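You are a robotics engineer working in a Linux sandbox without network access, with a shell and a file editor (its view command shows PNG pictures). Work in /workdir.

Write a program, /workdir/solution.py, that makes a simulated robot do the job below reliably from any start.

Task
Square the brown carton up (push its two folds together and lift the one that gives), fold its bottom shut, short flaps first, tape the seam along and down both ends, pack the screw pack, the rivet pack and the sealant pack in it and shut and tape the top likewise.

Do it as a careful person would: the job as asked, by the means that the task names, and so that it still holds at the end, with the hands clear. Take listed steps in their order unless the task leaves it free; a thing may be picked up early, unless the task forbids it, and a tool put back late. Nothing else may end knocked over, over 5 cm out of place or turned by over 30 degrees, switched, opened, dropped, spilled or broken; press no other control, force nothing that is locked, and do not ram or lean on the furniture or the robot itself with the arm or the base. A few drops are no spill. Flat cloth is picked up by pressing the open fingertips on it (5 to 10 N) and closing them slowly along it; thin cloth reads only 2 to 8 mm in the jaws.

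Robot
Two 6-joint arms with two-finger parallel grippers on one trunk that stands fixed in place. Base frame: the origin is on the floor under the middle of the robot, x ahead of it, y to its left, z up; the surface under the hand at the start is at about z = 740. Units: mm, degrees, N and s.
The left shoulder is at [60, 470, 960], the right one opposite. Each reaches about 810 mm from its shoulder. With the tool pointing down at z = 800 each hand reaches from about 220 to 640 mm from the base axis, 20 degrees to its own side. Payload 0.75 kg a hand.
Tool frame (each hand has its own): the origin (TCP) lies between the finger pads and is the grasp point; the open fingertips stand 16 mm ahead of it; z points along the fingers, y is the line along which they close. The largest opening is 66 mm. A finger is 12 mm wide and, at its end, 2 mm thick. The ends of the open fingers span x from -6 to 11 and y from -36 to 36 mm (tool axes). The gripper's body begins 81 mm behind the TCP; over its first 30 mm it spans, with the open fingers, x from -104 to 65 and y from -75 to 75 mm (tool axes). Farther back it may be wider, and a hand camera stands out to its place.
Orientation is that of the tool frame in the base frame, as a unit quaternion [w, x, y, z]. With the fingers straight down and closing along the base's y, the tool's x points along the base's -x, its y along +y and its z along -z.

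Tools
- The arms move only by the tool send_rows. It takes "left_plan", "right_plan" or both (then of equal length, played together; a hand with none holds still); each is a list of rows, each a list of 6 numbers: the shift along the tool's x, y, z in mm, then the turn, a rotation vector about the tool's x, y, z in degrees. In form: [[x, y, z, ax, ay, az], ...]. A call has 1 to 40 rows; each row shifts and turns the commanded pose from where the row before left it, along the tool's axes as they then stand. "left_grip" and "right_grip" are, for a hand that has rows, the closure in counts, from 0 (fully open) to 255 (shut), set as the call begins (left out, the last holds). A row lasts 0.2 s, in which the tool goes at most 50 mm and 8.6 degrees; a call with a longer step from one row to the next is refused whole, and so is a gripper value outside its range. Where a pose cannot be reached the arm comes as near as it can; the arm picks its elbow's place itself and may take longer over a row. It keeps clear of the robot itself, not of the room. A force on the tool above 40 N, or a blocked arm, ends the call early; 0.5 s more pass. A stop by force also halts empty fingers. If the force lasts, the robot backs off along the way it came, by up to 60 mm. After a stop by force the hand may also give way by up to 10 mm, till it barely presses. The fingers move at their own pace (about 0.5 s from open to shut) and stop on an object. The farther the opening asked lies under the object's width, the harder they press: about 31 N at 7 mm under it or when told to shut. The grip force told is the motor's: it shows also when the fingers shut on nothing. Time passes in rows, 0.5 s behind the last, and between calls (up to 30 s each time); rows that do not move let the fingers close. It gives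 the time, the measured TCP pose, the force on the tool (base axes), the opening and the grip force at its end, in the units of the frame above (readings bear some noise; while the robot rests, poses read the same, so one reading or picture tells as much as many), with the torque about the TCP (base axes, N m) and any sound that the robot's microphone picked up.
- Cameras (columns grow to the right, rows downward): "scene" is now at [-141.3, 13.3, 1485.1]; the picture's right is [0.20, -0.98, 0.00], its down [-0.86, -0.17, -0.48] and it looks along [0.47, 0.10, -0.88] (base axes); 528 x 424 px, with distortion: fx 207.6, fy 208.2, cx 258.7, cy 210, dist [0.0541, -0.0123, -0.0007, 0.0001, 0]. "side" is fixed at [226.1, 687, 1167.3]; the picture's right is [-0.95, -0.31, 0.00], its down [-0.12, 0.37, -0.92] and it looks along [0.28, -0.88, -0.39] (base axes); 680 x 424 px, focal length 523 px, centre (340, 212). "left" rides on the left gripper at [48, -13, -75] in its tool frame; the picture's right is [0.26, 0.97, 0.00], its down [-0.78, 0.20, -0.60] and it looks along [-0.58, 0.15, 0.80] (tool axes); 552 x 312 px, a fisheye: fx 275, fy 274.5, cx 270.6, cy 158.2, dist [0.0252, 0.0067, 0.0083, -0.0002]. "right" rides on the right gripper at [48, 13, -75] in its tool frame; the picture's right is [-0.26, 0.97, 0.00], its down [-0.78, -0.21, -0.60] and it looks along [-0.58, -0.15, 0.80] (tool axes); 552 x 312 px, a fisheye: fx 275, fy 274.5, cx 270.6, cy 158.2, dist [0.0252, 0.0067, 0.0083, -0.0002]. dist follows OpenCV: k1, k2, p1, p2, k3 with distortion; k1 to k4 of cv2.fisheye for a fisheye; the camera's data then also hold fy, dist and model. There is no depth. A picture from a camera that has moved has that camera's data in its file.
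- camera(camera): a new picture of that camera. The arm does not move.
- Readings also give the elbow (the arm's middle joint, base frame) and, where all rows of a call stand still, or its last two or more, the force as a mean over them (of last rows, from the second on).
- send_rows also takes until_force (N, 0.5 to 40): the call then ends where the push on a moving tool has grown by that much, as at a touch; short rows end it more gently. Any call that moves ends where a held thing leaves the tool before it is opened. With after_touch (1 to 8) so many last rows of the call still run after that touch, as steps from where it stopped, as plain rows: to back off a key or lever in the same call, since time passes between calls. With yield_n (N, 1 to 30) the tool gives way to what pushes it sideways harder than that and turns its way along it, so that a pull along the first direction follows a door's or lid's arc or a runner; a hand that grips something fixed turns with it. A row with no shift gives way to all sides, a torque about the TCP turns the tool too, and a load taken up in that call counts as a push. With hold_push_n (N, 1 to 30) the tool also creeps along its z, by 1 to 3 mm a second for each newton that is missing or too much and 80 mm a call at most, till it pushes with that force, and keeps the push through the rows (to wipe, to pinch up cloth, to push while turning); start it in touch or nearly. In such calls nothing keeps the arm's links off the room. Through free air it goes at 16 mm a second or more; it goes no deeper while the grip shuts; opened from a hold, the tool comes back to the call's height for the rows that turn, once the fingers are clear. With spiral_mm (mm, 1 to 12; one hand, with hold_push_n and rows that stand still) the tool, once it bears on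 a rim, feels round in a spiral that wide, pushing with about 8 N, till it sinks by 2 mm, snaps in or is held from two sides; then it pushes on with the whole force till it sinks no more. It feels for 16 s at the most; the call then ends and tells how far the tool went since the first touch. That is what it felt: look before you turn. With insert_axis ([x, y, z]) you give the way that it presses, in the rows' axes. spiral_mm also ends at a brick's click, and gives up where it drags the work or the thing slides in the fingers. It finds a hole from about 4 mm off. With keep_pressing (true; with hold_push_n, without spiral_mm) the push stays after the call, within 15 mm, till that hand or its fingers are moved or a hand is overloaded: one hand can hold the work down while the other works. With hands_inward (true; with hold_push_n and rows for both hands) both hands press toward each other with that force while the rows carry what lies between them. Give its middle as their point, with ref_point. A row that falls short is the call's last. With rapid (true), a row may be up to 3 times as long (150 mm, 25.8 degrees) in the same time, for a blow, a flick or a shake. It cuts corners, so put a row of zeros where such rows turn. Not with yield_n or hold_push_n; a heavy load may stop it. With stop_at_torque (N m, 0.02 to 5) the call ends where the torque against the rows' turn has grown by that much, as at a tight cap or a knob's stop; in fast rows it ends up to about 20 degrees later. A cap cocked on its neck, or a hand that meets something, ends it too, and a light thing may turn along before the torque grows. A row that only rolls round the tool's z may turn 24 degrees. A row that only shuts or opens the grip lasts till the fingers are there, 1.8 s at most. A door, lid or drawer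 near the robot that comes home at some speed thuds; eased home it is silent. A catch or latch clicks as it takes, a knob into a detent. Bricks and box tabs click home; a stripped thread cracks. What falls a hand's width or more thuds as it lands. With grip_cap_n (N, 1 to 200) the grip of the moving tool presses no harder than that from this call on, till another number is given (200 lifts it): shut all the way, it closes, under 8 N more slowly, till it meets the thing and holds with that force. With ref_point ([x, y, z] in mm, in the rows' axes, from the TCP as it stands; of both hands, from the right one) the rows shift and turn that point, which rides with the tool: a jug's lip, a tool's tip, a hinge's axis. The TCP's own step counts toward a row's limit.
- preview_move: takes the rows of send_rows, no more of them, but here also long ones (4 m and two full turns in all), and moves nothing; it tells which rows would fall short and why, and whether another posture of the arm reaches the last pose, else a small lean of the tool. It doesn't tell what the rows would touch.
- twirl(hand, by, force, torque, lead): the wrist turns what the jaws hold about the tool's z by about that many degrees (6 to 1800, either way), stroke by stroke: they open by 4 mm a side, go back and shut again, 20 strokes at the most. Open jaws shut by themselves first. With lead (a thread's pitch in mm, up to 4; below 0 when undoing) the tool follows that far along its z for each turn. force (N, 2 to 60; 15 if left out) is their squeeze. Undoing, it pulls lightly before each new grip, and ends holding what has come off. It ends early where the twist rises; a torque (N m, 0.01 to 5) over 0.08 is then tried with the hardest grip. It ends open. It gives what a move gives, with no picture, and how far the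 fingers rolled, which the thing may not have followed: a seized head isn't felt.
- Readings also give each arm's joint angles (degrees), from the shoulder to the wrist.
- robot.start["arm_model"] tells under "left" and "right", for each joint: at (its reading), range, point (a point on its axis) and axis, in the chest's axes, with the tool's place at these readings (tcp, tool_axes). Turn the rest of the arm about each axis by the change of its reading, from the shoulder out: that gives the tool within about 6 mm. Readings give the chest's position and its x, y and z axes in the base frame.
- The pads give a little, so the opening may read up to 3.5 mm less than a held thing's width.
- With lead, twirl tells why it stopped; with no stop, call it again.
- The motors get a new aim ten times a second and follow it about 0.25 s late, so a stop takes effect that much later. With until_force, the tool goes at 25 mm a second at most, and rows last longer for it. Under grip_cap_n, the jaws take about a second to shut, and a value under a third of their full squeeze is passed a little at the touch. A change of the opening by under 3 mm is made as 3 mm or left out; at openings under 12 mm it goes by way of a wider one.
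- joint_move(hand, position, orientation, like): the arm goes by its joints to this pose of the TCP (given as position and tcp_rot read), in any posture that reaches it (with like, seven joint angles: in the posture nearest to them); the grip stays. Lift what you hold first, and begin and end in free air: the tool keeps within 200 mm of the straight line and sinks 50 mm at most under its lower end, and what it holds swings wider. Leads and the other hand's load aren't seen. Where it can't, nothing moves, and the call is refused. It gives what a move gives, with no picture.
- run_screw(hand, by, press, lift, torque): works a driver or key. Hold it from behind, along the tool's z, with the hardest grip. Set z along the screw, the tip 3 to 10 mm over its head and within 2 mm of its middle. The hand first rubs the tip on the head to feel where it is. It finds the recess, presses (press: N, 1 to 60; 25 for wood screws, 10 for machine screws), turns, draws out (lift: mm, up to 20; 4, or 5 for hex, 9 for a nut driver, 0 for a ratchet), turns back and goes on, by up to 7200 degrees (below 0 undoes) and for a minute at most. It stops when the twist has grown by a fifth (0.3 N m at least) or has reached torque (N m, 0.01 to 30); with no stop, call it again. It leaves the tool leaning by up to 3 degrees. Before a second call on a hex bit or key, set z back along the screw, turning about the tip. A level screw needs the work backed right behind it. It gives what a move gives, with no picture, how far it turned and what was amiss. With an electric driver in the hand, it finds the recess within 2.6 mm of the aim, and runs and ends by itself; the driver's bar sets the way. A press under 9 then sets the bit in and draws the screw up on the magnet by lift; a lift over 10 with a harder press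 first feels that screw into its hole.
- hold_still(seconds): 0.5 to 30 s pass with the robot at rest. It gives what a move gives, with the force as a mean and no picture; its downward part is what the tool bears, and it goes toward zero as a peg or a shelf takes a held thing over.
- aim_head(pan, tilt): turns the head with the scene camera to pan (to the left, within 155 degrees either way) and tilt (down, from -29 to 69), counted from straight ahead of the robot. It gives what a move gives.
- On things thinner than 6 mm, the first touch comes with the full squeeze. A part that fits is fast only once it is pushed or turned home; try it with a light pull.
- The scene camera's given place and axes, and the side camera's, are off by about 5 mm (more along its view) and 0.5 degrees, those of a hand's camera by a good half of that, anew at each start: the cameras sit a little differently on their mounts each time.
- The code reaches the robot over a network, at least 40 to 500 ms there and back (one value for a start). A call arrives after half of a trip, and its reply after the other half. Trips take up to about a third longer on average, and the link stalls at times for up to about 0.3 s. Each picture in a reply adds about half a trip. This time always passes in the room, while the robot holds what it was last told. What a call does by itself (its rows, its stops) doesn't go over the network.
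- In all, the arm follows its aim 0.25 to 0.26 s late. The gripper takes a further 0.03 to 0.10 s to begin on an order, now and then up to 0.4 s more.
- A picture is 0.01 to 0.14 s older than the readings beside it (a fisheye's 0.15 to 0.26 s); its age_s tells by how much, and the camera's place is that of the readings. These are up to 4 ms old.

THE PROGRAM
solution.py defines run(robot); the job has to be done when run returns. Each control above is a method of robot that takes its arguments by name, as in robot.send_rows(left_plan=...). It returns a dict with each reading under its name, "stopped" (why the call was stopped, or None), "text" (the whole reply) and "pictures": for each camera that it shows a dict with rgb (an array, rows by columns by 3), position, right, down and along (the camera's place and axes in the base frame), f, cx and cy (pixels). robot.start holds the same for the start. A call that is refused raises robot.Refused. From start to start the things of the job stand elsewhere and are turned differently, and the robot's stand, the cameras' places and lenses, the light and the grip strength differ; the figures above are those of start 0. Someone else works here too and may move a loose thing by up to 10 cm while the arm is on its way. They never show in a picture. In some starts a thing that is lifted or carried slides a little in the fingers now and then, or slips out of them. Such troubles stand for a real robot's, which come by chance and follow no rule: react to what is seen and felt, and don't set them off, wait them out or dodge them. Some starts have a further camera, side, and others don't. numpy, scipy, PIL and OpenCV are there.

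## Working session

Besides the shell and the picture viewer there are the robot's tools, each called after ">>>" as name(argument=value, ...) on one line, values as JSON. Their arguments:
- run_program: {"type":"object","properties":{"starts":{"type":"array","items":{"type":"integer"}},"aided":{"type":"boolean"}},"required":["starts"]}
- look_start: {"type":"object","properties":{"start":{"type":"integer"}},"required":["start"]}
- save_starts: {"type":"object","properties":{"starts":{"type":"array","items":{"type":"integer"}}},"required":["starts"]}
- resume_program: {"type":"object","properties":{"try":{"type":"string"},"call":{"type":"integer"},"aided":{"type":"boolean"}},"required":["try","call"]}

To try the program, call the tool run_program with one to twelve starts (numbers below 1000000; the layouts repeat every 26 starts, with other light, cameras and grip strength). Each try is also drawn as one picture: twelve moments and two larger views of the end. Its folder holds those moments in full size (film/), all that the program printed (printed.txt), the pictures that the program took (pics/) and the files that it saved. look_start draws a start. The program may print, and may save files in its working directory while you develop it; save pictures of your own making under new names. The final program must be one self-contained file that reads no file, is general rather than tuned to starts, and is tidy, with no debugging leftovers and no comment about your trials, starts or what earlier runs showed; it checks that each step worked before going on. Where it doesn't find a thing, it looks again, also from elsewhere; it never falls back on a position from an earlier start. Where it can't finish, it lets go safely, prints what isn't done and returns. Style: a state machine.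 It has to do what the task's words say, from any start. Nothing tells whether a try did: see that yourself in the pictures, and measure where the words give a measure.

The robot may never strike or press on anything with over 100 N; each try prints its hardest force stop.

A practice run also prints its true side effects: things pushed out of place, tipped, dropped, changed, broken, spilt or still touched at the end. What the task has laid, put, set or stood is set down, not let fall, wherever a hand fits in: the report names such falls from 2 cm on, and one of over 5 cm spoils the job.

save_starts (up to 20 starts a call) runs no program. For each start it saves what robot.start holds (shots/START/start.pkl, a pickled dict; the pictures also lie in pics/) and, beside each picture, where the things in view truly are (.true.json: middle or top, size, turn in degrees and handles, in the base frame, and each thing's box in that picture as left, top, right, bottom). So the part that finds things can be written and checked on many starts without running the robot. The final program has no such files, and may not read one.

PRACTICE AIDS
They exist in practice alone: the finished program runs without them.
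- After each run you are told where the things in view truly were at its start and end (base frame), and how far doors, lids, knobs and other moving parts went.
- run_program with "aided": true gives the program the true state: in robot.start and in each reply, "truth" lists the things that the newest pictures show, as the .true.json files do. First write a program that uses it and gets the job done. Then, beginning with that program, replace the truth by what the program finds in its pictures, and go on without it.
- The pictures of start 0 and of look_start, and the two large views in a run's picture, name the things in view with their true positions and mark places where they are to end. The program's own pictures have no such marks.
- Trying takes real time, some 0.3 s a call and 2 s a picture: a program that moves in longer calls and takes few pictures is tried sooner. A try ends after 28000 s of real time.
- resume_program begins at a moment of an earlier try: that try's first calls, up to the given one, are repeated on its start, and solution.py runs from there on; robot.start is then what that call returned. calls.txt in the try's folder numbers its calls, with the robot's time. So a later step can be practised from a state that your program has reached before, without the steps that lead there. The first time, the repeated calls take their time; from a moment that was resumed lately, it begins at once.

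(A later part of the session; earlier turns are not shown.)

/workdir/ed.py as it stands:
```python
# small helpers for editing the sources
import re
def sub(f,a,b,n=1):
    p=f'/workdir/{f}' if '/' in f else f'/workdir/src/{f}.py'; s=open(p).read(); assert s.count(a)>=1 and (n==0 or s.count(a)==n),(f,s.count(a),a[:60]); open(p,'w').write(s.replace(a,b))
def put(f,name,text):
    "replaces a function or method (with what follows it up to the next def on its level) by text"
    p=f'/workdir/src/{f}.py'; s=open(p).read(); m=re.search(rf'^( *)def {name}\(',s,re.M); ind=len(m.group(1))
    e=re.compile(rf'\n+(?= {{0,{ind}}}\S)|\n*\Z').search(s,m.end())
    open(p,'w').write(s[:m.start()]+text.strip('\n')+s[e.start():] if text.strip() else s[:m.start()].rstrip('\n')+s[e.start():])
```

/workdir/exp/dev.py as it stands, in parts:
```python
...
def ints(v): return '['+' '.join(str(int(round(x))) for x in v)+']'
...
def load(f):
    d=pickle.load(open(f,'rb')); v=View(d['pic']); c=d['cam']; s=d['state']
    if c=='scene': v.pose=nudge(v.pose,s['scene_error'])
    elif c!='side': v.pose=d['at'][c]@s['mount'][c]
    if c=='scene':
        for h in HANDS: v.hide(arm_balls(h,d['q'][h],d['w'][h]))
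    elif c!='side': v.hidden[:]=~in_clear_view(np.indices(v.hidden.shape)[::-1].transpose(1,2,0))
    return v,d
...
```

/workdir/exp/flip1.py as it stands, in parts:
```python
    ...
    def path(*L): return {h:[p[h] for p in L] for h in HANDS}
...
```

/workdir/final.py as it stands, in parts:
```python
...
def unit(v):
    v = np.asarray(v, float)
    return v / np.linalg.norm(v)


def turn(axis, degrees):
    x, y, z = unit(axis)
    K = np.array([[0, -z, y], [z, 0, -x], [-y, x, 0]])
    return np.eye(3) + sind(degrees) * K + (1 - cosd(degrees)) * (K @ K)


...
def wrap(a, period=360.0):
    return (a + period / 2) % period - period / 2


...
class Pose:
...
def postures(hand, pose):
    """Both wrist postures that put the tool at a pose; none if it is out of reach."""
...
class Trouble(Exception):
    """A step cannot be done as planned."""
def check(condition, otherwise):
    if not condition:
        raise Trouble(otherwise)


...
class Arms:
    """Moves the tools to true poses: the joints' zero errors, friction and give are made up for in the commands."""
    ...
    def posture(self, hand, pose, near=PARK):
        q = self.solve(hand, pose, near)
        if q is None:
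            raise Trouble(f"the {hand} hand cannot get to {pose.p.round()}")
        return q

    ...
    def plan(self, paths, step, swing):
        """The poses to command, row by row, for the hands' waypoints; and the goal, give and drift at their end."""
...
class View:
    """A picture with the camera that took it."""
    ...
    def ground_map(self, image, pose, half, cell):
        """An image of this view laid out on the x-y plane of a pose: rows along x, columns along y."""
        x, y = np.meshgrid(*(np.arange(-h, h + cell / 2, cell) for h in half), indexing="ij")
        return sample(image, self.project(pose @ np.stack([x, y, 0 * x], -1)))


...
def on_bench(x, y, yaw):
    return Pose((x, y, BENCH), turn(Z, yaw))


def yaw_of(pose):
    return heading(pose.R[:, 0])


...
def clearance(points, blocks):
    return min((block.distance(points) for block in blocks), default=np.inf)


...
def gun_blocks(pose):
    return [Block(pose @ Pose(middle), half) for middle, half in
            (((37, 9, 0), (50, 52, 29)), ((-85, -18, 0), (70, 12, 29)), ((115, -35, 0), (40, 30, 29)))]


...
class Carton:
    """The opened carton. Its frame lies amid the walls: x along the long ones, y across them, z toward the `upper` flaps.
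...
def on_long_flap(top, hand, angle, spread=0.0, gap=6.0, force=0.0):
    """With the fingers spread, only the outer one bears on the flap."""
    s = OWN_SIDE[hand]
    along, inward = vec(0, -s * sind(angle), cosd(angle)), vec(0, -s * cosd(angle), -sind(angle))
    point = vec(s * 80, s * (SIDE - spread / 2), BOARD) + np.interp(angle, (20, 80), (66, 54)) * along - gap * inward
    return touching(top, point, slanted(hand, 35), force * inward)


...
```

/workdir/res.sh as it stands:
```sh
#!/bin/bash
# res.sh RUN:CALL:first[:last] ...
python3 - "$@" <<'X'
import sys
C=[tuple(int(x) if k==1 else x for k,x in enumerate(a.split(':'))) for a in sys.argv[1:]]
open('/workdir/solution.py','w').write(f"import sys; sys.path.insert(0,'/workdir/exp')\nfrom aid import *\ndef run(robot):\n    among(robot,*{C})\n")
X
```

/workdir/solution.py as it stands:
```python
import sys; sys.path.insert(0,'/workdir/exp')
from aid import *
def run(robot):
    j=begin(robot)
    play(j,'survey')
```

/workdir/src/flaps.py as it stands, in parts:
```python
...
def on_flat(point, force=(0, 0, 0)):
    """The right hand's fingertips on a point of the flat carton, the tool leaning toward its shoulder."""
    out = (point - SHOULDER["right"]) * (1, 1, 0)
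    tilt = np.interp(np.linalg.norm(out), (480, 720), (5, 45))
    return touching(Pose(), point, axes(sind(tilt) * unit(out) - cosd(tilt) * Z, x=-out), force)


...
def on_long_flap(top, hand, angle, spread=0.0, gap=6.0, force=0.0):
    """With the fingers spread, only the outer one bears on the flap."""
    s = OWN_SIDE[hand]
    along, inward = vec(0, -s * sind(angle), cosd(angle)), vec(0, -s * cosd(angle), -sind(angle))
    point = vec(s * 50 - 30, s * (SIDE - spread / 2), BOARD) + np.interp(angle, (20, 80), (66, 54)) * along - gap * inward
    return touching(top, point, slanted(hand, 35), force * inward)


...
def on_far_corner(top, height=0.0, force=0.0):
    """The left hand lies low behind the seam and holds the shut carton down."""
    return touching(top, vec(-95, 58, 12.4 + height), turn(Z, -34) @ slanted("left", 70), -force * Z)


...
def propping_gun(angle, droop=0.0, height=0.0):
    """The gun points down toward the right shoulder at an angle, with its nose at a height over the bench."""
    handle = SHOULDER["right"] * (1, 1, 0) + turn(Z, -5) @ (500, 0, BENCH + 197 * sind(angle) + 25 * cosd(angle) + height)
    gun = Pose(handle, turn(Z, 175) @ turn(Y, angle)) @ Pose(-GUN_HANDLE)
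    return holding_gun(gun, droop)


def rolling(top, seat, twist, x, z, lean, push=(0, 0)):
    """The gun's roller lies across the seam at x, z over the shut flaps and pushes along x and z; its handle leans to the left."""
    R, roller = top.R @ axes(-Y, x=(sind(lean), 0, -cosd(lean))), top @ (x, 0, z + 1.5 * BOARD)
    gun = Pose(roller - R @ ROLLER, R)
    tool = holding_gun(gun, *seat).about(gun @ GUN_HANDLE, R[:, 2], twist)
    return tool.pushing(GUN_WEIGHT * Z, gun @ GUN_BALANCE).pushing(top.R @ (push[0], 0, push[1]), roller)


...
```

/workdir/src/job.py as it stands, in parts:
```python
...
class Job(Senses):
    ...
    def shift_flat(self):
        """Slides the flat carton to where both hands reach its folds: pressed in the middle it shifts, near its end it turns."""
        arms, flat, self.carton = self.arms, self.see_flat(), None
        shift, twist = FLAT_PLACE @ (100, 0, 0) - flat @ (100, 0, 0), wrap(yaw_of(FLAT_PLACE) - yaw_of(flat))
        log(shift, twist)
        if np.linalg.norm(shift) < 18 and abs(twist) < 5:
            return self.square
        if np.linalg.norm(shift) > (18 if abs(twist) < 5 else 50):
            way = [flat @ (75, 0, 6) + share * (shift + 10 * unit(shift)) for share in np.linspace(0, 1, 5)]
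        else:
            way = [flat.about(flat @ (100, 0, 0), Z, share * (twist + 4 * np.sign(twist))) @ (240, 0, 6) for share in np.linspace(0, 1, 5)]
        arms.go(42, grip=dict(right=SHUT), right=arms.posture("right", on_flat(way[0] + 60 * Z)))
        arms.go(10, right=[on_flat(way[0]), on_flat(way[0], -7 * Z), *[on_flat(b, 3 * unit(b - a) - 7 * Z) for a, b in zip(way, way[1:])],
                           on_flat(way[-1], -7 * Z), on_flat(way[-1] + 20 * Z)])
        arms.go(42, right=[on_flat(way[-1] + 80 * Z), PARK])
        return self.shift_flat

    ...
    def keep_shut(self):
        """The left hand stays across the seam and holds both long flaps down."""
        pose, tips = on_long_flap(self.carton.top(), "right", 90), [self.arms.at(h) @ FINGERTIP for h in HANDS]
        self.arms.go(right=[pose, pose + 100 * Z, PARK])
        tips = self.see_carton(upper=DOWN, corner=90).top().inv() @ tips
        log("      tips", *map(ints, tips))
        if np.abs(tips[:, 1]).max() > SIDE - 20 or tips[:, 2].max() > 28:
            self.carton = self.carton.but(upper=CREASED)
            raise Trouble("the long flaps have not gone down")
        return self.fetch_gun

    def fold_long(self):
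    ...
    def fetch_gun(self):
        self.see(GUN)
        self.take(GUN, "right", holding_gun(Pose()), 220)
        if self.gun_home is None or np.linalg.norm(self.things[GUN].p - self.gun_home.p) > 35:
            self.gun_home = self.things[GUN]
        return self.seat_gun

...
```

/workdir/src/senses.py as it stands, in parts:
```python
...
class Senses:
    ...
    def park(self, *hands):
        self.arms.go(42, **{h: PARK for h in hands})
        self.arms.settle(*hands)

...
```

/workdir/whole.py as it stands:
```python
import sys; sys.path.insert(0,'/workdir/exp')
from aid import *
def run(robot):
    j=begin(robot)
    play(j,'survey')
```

```bash
cd /workdir && cat exp/shirt.py | head -40; ls shots/22 shots/22/pics; python3 -c "
import json
print([ (t['name'],t.get('centre'),t.get('size')) for t in (lambda d: d if isinstance(d,list) else d.get('things',d))(json.load(open('shots/22/pics/000_scene.true.json')))])"
```

```text
import sys,json; sys.path.insert(0,'/workdir/exp')
from aid import *
T=[]
for s in range(26):
    d=pickle.load(open(f'/workdir/shots/{s}/start.pkl','rb')); v=View(d['pictures']['scene'])
    P=on_bench(560,-300,0)
    m=v.ground_map(v.rgb,P+5*Z,(330,480),4.5)[::-1,::-1].copy()
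    cv2.putText(m,str(s),(2,14),0,.5,(255,255,0),1); T.append(m)
T+=[T[0]*0]*2
cv2.imwrite('/workdir/v/a.png',np.vstack([np.hstack(T[k:k+7]) for k in range(0,28,7)])[...,::-1])
shots/22:
pics
start.pkl

shots/22/pics:
000_left.json
000_left.png
000_left.true.json
000_right.json
000_right.png
000_right.true.json
000_scene.json
000_scene.png
000_scene.true.json
000_side.json
000_side.png
000_side.true.json
[('brown carton', [337.0, -125.0, 742.0], [240.0, 101.0, 4.0]), ('screw pack', [326.0, 149.0, 760.0], [52.0, 100.0, 40.0]), ('brown carton inside', None, [228.0, 158.0]), ('rivet pack', [425.0, 275.0, 758.0], [48.0, 70.0, 36.0]), ('sealant pack', [475.0, 167.0, 757.0], [40.0, 135.0, 34.0]), ('brown carton back wall', [399.0, -283.0, 752.0], None), ('brown carton left wall', [324.0, -93.0, 749.0], None), ('brown carton front top flap', [424.0, -91.0, 742.0], None), ('brown carton back top flap', [486.0, -249.0, 752.0], None), ('brown carton left top flap', [407.0, -59.0, 749.0], None), ('brown carton front bottom flap', [249.0, -160.0, 742.0], None), ('brown carton back bottom flap', [312.0, -318.0, 752.0], None), ('brown carton left bottom flap', [240.0, -126.0, 749.0], None), ('red tape gun', [411.0, -460.0, 769.0], [307.0, 125.0, 58.0]), ('carton leaflet', [747.0, -43.0, 873.0], [420.0, 193.0, 265.0])]
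```

```bash
cd /workdir && cat > exp/shirt.py <<'E'
import sys,json; sys.path.insert(0,'/workdir/exp')
from aid import *
T=[]
for s in range(26):
    d=pickle.load(open(f'/workdir/shots/{s}/start.pkl','rb')); v=View(d['pictures']['scene'])
    P=on_bench(560,-420,0); C=2.0
    m=v.ground_map(v.rgb,P+25*Z,(170,190),C)[::-1,::-1].copy()
    px=lambda p:(int((190-(p[1]-P.p[1]))/C),int((170-(p[0]-P.p[0]))/C))
    cv2.polylines(m,[np.array([px(FLAT_PLACE@(x,y,0)) for x,y in((-122,-137),(294,-137),(294,137),(-122,137))])],True,(0,255,0))
    for y in(-26,26): cv2.circle(m,px(FLAT_PLACE@(312,y,0)),4,(0,0,255),-1)
    cv2.putText(m,str(s),(2,14),0,.5,(255,255,0),1); T.append(m)
T+=[T[0]*0]*2
cv2.imwrite('/workdir/v/a.png',np.vstack([np.hstack(T[k:k+7]) for k in range(0,28,7)])[...,::-1])
E
python3 exp/shirt.py
```

```text
(no output)
```

View /workdir/v/a.png

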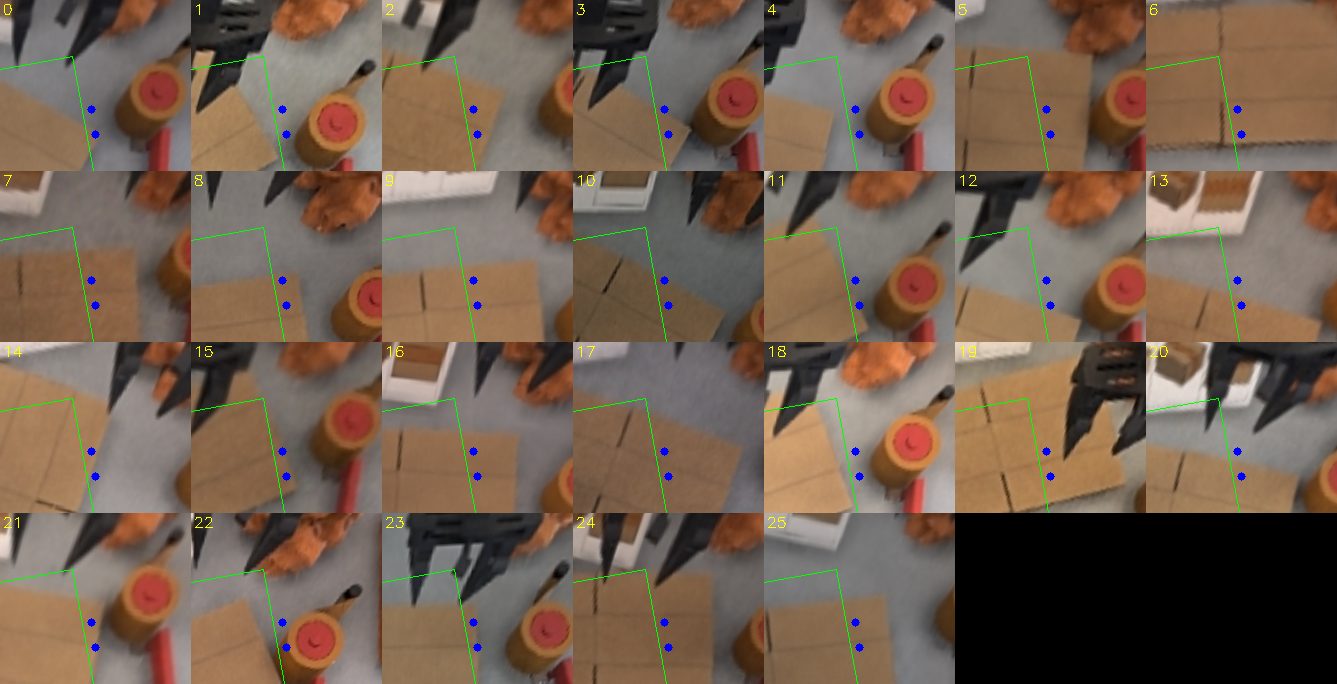

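```bash
cd /workdir && echo 27; grep -B16 -m1 "^!!" runs/095_start27/log.txt | sed 's/ *\[gun[^]]*t0\]//; s/  */ /g' | cut -c1-150 | head -14; echo 51; grep -n "^--\|^!!\|tips\|tape \[" runs/095_start51/log.txt | sed 's/  */ /g' | tr '\n' ' ' | cut -c1-2500
```

```text
27
-- shift_flat
 truth@123:
[-6. 1. 0.] 4.971370335643087
== checkpoint 124 after shift_flat
-- square
#125 t242 L[439 38 831] e[3 -1 5] a0 F[-2 1 2] w5 R[474 -421 833] e[0 -1 1] a0 F[0 0 2] w45
#126 t243 L[440 35 768] e[3 0 4] a1 F[-4 4 3] w5 R[474 -419 772] e[1 -2 2] a0 F[2 0 2] w45
#127 t245 L[438 37 755] e[1 1 -1] a0 F[-5 3 3] w5 R[473 -418 763] e[0 -1 2] a0 F[0 -1 1] w45
#129 t254 L[407 -7 761] e[-31 -32 6] a4 F[2 -3 0] w5 R[461 -361 789] e[-12 41 3] a4 F[-3 1 2] w45
 truth@130:
#131 t258 L[417 1 761] e[-20 -23 6] a3 F[0 -3 4] w4 R[464 -358 843] e[-6 17 -2] a3 F[0 0 -3] w45
 truth@132:
342.28021086868546 -14.41941079562747
#133 t262 L[423 6 762] e[-15 -17 6] a2 F[-3 -2 9] w4 R[471 -395 770] e[-1 10 9] a1 F[-3 3 16] w46
51
1:-- survey 24:-- clear_bench 42:-- clear_bench 60:-- clear_bench 78:-- clear_bench 81:-- shift_flat 88:-- shift_flat 92:-- square 108:-- stand 120:-- overfold 129:-- fold_left 138:-- fold_right 154:-- fold_long 173:-- keep_shut 177: tips [-84 -11 9] [12 31 10] 179:-- fetch_gun 191:-- seat_gun 200:-- tape_right_end 208:-- tape_seam 216:-- tape_left_end 230:-- return_gun 239:-- check_seam 244: tape [175 184 184 161] [111 110 109 110] [224 223 226] 247: tape [138 132 117 87] [111 112 114 120] [266 265 267] 251:-- tip_over 260:-- set_upright 270:-- pack 294:-- check_contents 301:-- pack 325:-- check_contents 332:-- pack 356:-- check_contents 363:-- fold_top 374:-- fold_long 393:-- keep_shut 397: tips [-67 -66 14] [15 17 10] 399:-- fetch_gun 411:-- seat_gun 420:-- tape_right_end 428:--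 tape_seam 436:!! dev.Trouble: no tape has come off the roll 439:-- recover 458:-- check_seam 463: tape [196 142 104 103] [29 46 188 192] [99 101 103] 465:-- shut_again 469:!! dev.Trouble: the left hand cannot get to [561. 0. 856.] 472:-- recover 477:-- check_seam 482: tape [189 204 100 100] [32 39 219 225] [99 101 104] 484:-- shut_again 488:!! dev.Trouble: the left hand cannot get to [562. 0. 856.] 491:!! gave up 
```

```bash
cd /workdir && cat > /tmp/e.py <<'E'
import sys; sys.path.insert(0,'/workdir')
from ed import *
sub('flaps','vec(s * 50 - 30, s * (SIDE','vec(s * 80, s * (SIDE')
sub('job','''        shift, twist = FLAT_PLACE @ (100, 0, 0) - flat @ (100, 0, 0), wrap(yaw_of(FLAT_PLACE) - yaw_of(flat))
''','''        self.see(GUN)
        place = FLAT_PLACE + max(0, 40 - clearance(FLAT_PLACE @ [(310, 0, 30)], gun_blocks(self.things[GUN]))) * Y
        shift, twist = place @ (100, 0, 0) - flat @ (100, 0, 0), wrap(yaw_of(place) - yaw_of(flat))
''')
sub('job','''        arms.go(10, right=[on_flat(way[0]), on_flat(way[0], -7 * Z), *[on_flat(b, 3 * unit(b - a) - 7 * Z) for a, b in zip(way, way[1:])],
                           on_flat(way[-1], -7 * Z), on_flat(way[-1] + 20 * Z)])
''','''        slide = [on_flat(way[0], -7 * Z), *[on_flat(b, 3 * unit(b - a) - 7 * Z) for a, b in zip(way, way[1:])], on_flat(way[-1], -7 * Z)]
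        arms.go(10, right=[*[on_flat(way[0] + up * Z) for up in range(16, -1, -4)], *slide, on_flat(way[-1] + 20 * Z)])
''')
E
python3 /tmp/e.py; cat dry.py; cat exp/dev.py | head -120
```

```text
#!/usr/bin/env python3
# kinematic dry run of solution.py: prints the joint angles after each move with -v
import sys,os,runpy; sys.path.insert(0,'/workdir/exp'); os.makedirs('/tmp/dry',exist_ok=True); os.chdir('/tmp/dry'); open('log.txt','w')
import dev; from dev import *
def ik(h,T,q): return min((q+wrap(o-q) for o in postures(h,T) or [q]),key=lambda o:np.abs(o-q).sum())
class Fake:
    Refused=KeyError; least=3
    def __init__(s):
        s.start=pickle.load(open('/workdir/shots/75/start.pkl' if os.path.exists('/workdir/shots/75') else '/workdir/shots/23/start.pkl','rb')); s.a=Arms(s); s.t=0
    def reply(s,**k):
        r=dict(s.start,text='heard rip',stopped=None,clock=s.t)
        for h in HANDS:
            c=s.a.command[h]; q=s.a.angles[h]
            r.update({h+'_position':c.p,h+'_tcp_rot':np.roll(Rotation.from_matrix(c.R).as_quat(),1),h+'_joint angles':np.insert(q-sag(h,q),2,0),h+'_gripper_width':s.a.width[h]})
        return r
    def send_rows(s,**k):
        o=''; QQ={}
        for h in HANDS:
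            if h+'_grip' in k: s.a.width[h]=max(s.least,66*(1-k[h+'_grip']/255))
            Q=[]
            for row in k.get(h+'_plan',[]):
                s.a.command[h]=nudge(s.a.command[h],row); s.a.angles[h]=ik(h,s.a.command[h],s.a.angles[h]); Q.append(s.a.angles[h])
            if Q: QQ[h]=Q=np.array(Q); n=len(Q); o+=f' {h[0]} {s.a.command[h].p.round()} {Q[-1].round()} |J5|>{np.abs(Q[:,4]).min():.0f}'
        s.t+=n*.2+.7; assert s.t<1500
        import geo
        best=min(geo.apart(*[geo.body(h,QQ[h][i] if h in QQ else s.a.angles[h],s.a.width[h]) for h in HANDS]) for i in range(n))
        if best[0]<25: print(f't{s.t:.0f} !! arms gap',*best)
        for h in QQ:
            P=np.concatenate([arm_points(h,q)[2]@hand_points(round(s.a.width[h])) for q in QQ[h]]); d=ROBOT_TABLE.distance(P)
            if d<15 or P[:,2].min()<745: print(f't{s.t:.0f} !! {h} table {d:.0f} lowest {P[:,2].min():.0f}')
        if '-v' in sys.argv: print(f't{s.t:.0f}',' '.join(o.replace('.','').split()))
        return s.reply()
    def camera(s,camera):
        r=s.reply(); r['pictures']=dict(r['pictures']); r['pictures'].setdefault(camera,r['pictures']['scene']); r['truth']=s.truth; return r
    def __getattr__(s,n): return s.reply
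F=Fake(); b=dev.begin
def begin(robot,resume=None):
    F.truth=[]
    if resume: F.truth=[t for f in sorted(glob.glob(f'/workdir/runs/{resume[0]}*/p[0-9]*.pkl')) if int(f.split('/p')[-1][:3])<=resume[1] for t in pickle.load(open(f,'rb'))['truth'].values()]
    j=b(robot,resume); F.a.command=dict(j.arms.command); F.a.angles=dict(j.arms.angles)
    for h in HANDS: F.a.angles[h]=ik(h,F.a.command[h],F.a.angles[h])
    j.arms.read(F.reply()); return j
dev.begin=begin
runpy.run_path('/workdir/solution.py')['run'](F); print('dry ok, time',round(F.t))
# loads the sources into one namespace
import sys, pickle, json, os, glob
ORDER=open('/workdir/src/ORDER').read().split()
for _n in ORDER: exec(compile(open(f'/workdir/src/{_n}.py').read(),f'/workdir/src/{_n}.py','exec'))
np.set_printoptions(precision=1,suppress=True,linewidth=200)
def log(*a):
    with open('log.txt','a') as f: print(*a,file=f)
def short(n): return ''.join('K' if w=='back' else w[0] for w in n.split())
class Proxy:
    """counts and logs the calls, keeps pictures with the calibrated state"""
    def __init__(s,robot): s.r=robot; s.start=robot.start; s.Refused=robot.Refused; s.n=0; s.job=None; s.seen={}; s.quiet=False; s.ex=[]; s.clock=0
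    def __getattr__(s,name):
        def call(**kw):
            r=getattr(s.r,name)(**kw); s.n+=1; j=s.job
            if name=='camera':
                c=kw['camera']; p=r['pictures'][c]; T=r.get('truth') or []
                T={t['name'].replace('brown carton ',''):t for t in (T['things'] if isinstance(T,dict) else T)}; s.seen.update(T)
                cv2.imwrite(f'p{s.n:03d}_{c}.png',np.asarray(p['rgb'])[:,:,::-1])
                pickle.dump(dict(pic=p,truth=T,cam=c,at={h:j.arms.at(h) for h in HANDS},q={h:j.arms.joints(h) for h in HANDS},w=j.arms.width,state=state(j)[0]),open(f'p{s.n:03d}_{c}.pkl','wb'))
            elif name=='send_rows':
                s.seen={}; s.clock=r['clock']; s.last=r
                s.ex+=[l.replace('the force on the tool ','').split('; the comm')[0].replace('approached as far as the arm can','').replace(' (1 is at the shoulder)','').replace('(the readings are from after the stop)','') for l in r['text'].split('\n') if not l.startswith(('clock','left_','right_','chest','head','left joints','right joints','stops so far'))]
            return r
        return call
def ints(v): return '['+' '.join(str(int(round(x))) for x in v)+']'
_move=Arms.move
def _logged(a,*p,**k):
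    P=a.robot; P.ex=[]; ok=_move(a,*p,**k); o=f"#{P.n} t{P.clock:.0f}"
    for h in HANDS:
        if h in k or h in (k.get('grip') or {}):
            T,G=a.at(h),a.aim(h); o+=f" {h[0].upper()}{ints(T.p)} e{ints(T.p-G.p)} a{np.linalg.norm(rotvec(G.R.T@T.R)):.0f} F{ints(a.force[h])} w{a.width[h]:.0f}"+(f" g{P.last.get(h+'_grasp_force',0):.0f}" if a.opening[h]==0 and a.width[h]>10 else '')
            if ok: open('joints2.txt','a').write(json.dumps([h,P.n,a.goal[h].tolist(),a.joints(h).tolist(),a.give[h].tolist(),a.drift[h].tolist(),a.force[h].tolist()])+'\n')
    if any(P.ex) or not P.quiet: log(o,*P.ex)
    return ok
Arms.move=_logged
def state(j): return {k:v for k,v in j.__dict__.items() if k not in('robot','arms')},{k:v for k,v in j.arms.__dict__.items() if k in('zero','command','angles','goal','give','drift','unsettled','friction')}
def begin(robot,resume=None):
    P=Proxy(robot); j=Job(P); P.job=j
    if resume:
        P.n,(a,b)=pickle.load(open(glob.glob(f'/workdir/runs/{resume[0]}*/ck_{resume[1]}.pkl')[0],'rb')); j.__dict__.update(a); j.arms.__dict__.update(b)
        if 'goal' not in b:
            for h in HANDS: j.arms.goal[h]=min(postures(h,b['command'][h]),key=lambda q:np.abs(q-b.get('angles',j.arms.angles)[h]).sum())+b['zero'][h]
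    return j
def mark(j,name=''):
    j.arms.read(j.robot.hold_still(seconds=0.5)); pickle.dump((j.robot.n,state(j)),open(f'ck_{j.robot.n}.pkl','wb')); log('== checkpoint',j.robot.n,name)
def peek(j,*cams):
    for c in dict.fromkeys(c if c!='side' or c in j.robot.start['pictures'] else 'scene' for c in cams): j.robot.camera(camera=c)
    tell(j)
def tell(j):
    o=f'   truth@{j.robot.n}:'
    for n,t in sorted(j.robot.seen.items()):
        if 'now' in t and (abs(t['now'])>2.5 and short(n)!='Kw'): o+=f" {short(n)}={t['now']:.0f}"
        elif n in('brown carton','red tape gun'): o+=f" [{n.split()[-1]} {' '.join(str(int(x)) for x in t['centre'])} y{t['yaw']:.0f} t{t['tilt']:.0f}]"
    log(o)
def load(f):
    d=pickle.load(open(f,'rb')); v=View(d['pic']); c=d['cam']; s=d['state']
    if c=='scene': v.pose=nudge(v.pose,s['scene_error'])
    elif c!='side': v.pose=d['at'][c]@s['mount'][c]
    if c=='scene':
        for h in HANDS: v.hide(arm_balls(h,d['q'][h],d['w'][h]))
    elif c!='side': v.hidden[:]=~in_clear_view(np.indices(v.hidden.shape)[::-1].transpose(1,2,0))
    return v,d
def aim_cam(j,hand,eye,at,nod=8,near=None):
    best=None
    for roll in range(0,360,10):
        T=Pose(eye,axes(vec(*at)-eye,x=turn(Z,roll)@X))@MOUNT[hand].inv(); T=T.about(vec(*eye),T.R[:,1],-nod)
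        q=j.arms.solve(hand,T,PARK,margin=8)
        if q is None or q[4]<15: continue
        c=np.abs(q-PARK).sum()-T.p[2]
        if best is None or c<best[0]: best=(c,q)
    return best[1]
def true_box(j,cam='scene'):
    "frame of the standing carton from the truth: centre on the bench, x along the seam to the right; and the wall angle"
    peek(j,cam); S=j.robot.seen; f=vec(*S['brown carton']['centre'])-3*X; yaw=S['brown carton']['yaw']
    th=next((S[k]['now'] for k in('left wall','right wall') if k in S),90)
    return on_bench(*f[:2],yaw)@Pose((0,86.8,0)),th

def true_top(j,cam='scene'):
    "frame of the upper opening from the truth (standing carton, either end up)"
    peek(j,cam); S=j.robot.seen; c={k:vec(*S[n]['centre']) for k,n in dict(f='brown carton',K='back wall',l='left wall',r='right wall').items() if n in S}
    m=(c['f']+c['K'])/2 if 'K' in c and 'f' in c else (c['l']+c['r'])/2
    yaw=wrap(S['brown carton']['yaw']+80,180)-80
    return on_bench(*(m+getattr(j,'off',-3*X))[:2],yaw)+(183.2 if m[2]>830 else 99)*Z
```

```bash
cd /workdir && cat > exp/feas.py <<'E'
import sys,os; sys.path.insert(0,'/workdir/exp'); os.makedirs('/tmp/dry',exist_ok=True); os.chdir('/tmp/dry')
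import dev; from dev import *
from multiprocessing import Pool
dev.peek=lambda *a:0; dev.log=lambda *a:0
class R:
    start=pickle.load(open('/workdir/shots/75/start.pkl','rb'))
def move(a,step=35,swing=7,grip=None,squeeze=0,wait=0,trim=None,**paths):
    a.trim={}
    _,ends=a.plan({h:p if isinstance(p,list) else [p] for h,p in paths.items()},max(step,15),max(swing,6))
    a.goal.update(ends[0]); a.angles=dict(a.goal); a.heard='rip'; return True
Arms.move=move
def trial(a):
    lower,dx,dy,dyaw=a
    j=Job(R); j.arms.unsettled=set(); j.park(*HANDS); j.seat=vec(0,8,0)
    j.carton=Carton(WORK_PLACE@Pose((dx,dy,0),turn(Z,dyaw)),upper=DOWN,lower=lower); top=j.carton.top()
    n='a'
    try:
        j.arms.go(left=j.arms.posture('left',on_long_flap(top,'left',90,OPEN)),right=j.arms.posture('right',propping_gun(90,0,140),LEVEL))
        for n,s in zip('rsl',(j.tape_right_end,j.tape_seam,j.tape_left_end)): s()
    except Trouble as t: return n.upper() if 'right' in str(t) else n
    return '.'
if __name__=='__main__':
    D=range(-45,46,15); W=range(-24,25,8)
    for lower in (0,90):
        A=[(lower,dx,dy,w) for dy in D[::-1] for w in W for dx in D]; r=dict(zip(A,Pool(8).map(trial,A)))
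        print('    '+' '.join(f'{w:7d}' for w in W))
        for dy in D[::-1]: print(f'{dy:3d}',*[''.join(r[lower,dx,dy,w] for dx in D) for w in W])
E
time python3 exp/feas.py
```

```text
        -24     -16      -8       0       8      16      24
 45 ssssaaa ssssssa LLLssss L...... ....... ....... .......
 30 sssssaa ssssssa LLLLsss L...... ....... ....... .......
 15 sssssaa Lsssssa LLL..ss ....... ....... ....... .......
  0 sssssaa LLsssss LLL...s ....... ....... ....... .......
-15 ssssssa LLLssss LL....s ....... ....... ....... .......
-30 sRRsssa LLLssss LL..... ....... ....... ....... .......
-45 RRRRRRa LLLLsss LL..... ....... ....... ....... .......
        -24     -16      -8       0       8      16      24
 45 sssssaa sssssss LLsssss LL....s ....... ....... .......
 30 ssssssa sssssss LLLssss LL..... ....... ....... .......
 15 ssssssa sssssss LLLLsss L...... ....... ....... .......
  0 RRRRRRa Lssssss LLLL.ss L...... ....... ....... .......
-15 RRRRRRR LLsssss LLLL.ss L...... ....... ....... .......
-30 RRRRRRR RRRssss LLL...s ....... ....... ....... .......
-45 RRRRRRR RRRRRss LLL...s ....... ....... ....... l......
real	1m3.834s
user	2m4.241s
sys	0m0.196s
```

```bash
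cd /workdir && cat > exp/feas2.py <<'E'
from feas import *
def see(j,corners=0,**k): j.carton=j.carton.but(**k); return j.carton
Job.see_carton=see; Job.pinch=lambda j,h:0; real=Job.centred; Job.centred=lambda j:j.carton
def trial(a):
    lower,dx,dy,dyaw=a; o=''
    for n,s in (('f','fold_long'),('s','shut_again'),*([('t','fold_top')] if lower else [('o','tip_over')]),('c','centred')):
        j=Job(R); j.arms.unsettled=set(); j.park(*HANDS); j.seat=vec(0,8,0)
        j.carton=Carton(WORK_PLACE@Pose((dx,dy,0),turn(Z,dyaw)),upper=DOWN,lower=lower)
        try: real(j) if n=='c' else getattr(j,s)()
        except Trouble as t: return n.upper() if 'right' in str(t) else n
    return '.'
if __name__=='__main__':
    D=range(-40,41,20); W=range(-16,25,8)
    for lower in (0,90):
        A=[(lower,dx,dy,w) for dy in D[::-1] for w in W for dx in D]; r=dict(zip(A,Pool(4).map(trial,A)))
        print('    '+' '.join(f'{w:5d}' for w in W))
        for dy in D[::-1]: print(f'{dy:3d}',*[''.join(r[lower,dx,dy,w] for dx in D) for w in W])
E
cd exp; time python3 feas2.py; cd ..; for f in runs/090*/log.txt runs/094*/log.txt; do grep -A4 "^-- keep_shut" $f | grep -o "carton \[[-0-9 ]*\] y[-0-9]* c[0-9]* moved \[[-0-9 ]*\]" | sed 's/carton //; s/ c[0-9]* moved//' | tr '\n' ';'; done
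```

```text
      -16    -8     0     8    16    24
 40 ....f ..... ..SSS FFFFF FFFFF FFFFF
 20 ....f ..... ..... SFFFF FFFFF FFFFF
  0 ..... ..... ..... ..OSS FFFFF FFFFF
-20 ..... ..... ..... ..OOO SSSFF FFFFF
-40 ..... ..... ..... ..OOO OOOOO FFFFF
      -16    -8     0     8    16    24
 40 ....t ....t ..... fFFFF FFFFF FFFFF
 20 ....t ..... ..... f.... FFFFF FFFFF
  0 ....t ..... ..... f.... ffFFF FFFFF
-20 ..... ..... f.... ff... ff... FFFFF
-40 ..... ..... f.... ff... fff.. ffffF
[418 -174] y-73 [9 4 -3];[419 -175] y-73 [2 0 0];[408 -175] y-75 [5 0 -5];[410 -177] y-74 [1 2 0];[410 -179] y-74 [1 1 0];[414 -170] y-73 [9 1 -4];[402 -166] y-75 [4 -2 -2];[403 -167] y-75 [1 0 0];[405 -168] y-75 [1 0 0];[406 -164] y-78 [6 -3 -6];[404 -160] y-76 [2 -1 -2];[403 -180] y-75 [12 -2 -4];[400 -161] y-76 [2 0 -3];[408 -174] y-74 [7 -1 -4];[410 -174] y-74 [0 1 0];[411 -175] y-74 [0 1 0];[396 -168] y-71 [1 -3 -3];[398 -180] y-76 [3 -3 -5];[407 -177] y-73 [8 -1 -4];[403 -174] y-74 [6 -2 -4];[401 -178] y-74 [4 -3 -4];[402 -171] y-75 [7 -3 -7];[404 -175] y-73 [8 -1 -4];[411 -188] y-75 [14 0 -5];[403 -172] y-74 [3 -2 -5];[408 -181] y-74 [6 -1 -3];[378 -181] y-90 [7 -29 -21];
real	0m57.044s
user	1m50.076s
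sys	0m0.159s
```

```bash
cd /workdir/exp && cat > /tmp/t.py <<'E'
import sys; sys.path.insert(0,'/workdir/exp')
from feas import *
for lower in (0,90):
  for dx,w in((0,0),(15,-4),(0,-8),(-20,-4),(15,-12)):
    top=Carton(WORK_PLACE@Pose((dx,0,0),turn(Z,w)),upper=DOWN,lower=lower).top()
    o=f'{lower} {dx} {w} '
    for tw,x,z,l in ((0,-AT_WALL-10,-14,70),(12,-AT_WALL,-50,70)):
        o+=' '.join(ints(q[2:]) for q in postures('right',rolling(top,vec(0,8,0),tw,x,z,l))[:1])
    for up in (0,28): o+=' L'+' '.join(ints(q[2:]) for q in postures('left',on_far_corner(top,up))[:1])
    print(o)
E
python3 /tmp/t.py
```

```text
0 0 0 [60 -98 69 41][65 -100 69 35] L[67 78 63 -106] L[66 76 64 -102]
0 15 -4 [56 -96 70 38][61 -99 71 33] L[52 74 68 -99] L[50 73 70 -95]
0 0 -8 [33 -92 72 26][42 -95 72 23] L[47 73 74 -98] L[45 72 75 -95]
0 -20 -4 [36 -93 71 28][44 -95 71 24] L[65 76 69 -106] L[64 75 70 -103]
0 15 -12 [25 -91 74 22][37 -93 74 20] L L
90 0 0 [60 -101 70 50][63 -103 71 44] L[68 83 62 -116] L[68 82 62 -113]
90 15 -4 [57 -100 71 48][59 -102 72 41] L[53 78 66 -109] L[53 77 67 -106]
90 0 -8 [35 -95 73 36][39 -97 73 30] L[48 75 72 -107] L[49 74 72 -105]
90 -20 -4 [37 -96 71 37][41 -98 72 31] L[66 80 67 -116] L[67 79 67 -113]
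90 15 -12 [27 -93 74 31][34 -95 74 27] L L
```

```bash
cd /workdir && cat > /tmp/e.py <<'E'
import sys; sys.path.insert(0,'/workdir')
from ed import *
sub('job','np.abs(tips[:, 1]).max() > SIDE - 20 or','(np.abs(tips[:, 1] - (0, 30)) > 45).any() or')
sub('job','''            raise Trouble("the long flaps have not gone down")
''','''            raise Trouble("the long flaps have not gone down")
        check(yaw_of(self.carton.place) > yaw_of(WORK_PLACE) - 7, "the carton has turned too far to be taped")
''')
E
python3 /tmp/e.py; cp whole.py solution.py; grep -h "tips" runs/094*/log.txt | tr -s ' ' | tr '\n' ';'; timeout 500 ./dry.py | tail -5
```

```text
    self.flat = self.first_flat @ Pose((x[30], x[31], 0), turn(Z, x[32]))
                ~~~~~~~~~~~~~~~~^~~~~~~~~~~~~~~~~~~~~~~~~~~~~~~~~~~~~~~~~
TypeError: unsupported operand type(s) for @: 'NoneType' and 'Pose'

dry ok, time 7
```

```bash
cd /workdir && grep "after clear_bench" runs/095_start48/log.txt | head -4 | tail -1; N=$(grep "after clear_bench" runs/095_start48/log.txt | head -4 | tail -1 | awk '{print $3}'); ./res.sh 095_start48:$N:shift_flat:check_seam | tail -8; cp whole.py solution.py
```

```text
== checkpoint 107 after clear_bench
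```

```bash
cd /workdir && ./res.sh 095_start48:107:shift_flat:check_seam; timeout 550 ./dry.py | tail -8; grep "^--" /tmp/dry/log.txt | tr '\n' ' '; cp whole.py solution.py
```

```text
  File "/workdir/exp/aid.py", line 62, in play
    try: s=s()
           ~^^
  File "/workdir/src/job.py", line 188, in square
    raise Trouble("the carton has not opened")
dev.Trouble: the carton has not opened

dry ok, time 38
-- shift_flat -- shift_flat -- square 
```

```bash
cd /workdir && cp whole.py solution.py && cat solution.py
```

```text
import sys; sys.path.insert(0,'/workdir/exp')
from aid import *
def run(robot):
    j=begin(robot)
    play(j,'survey')
```

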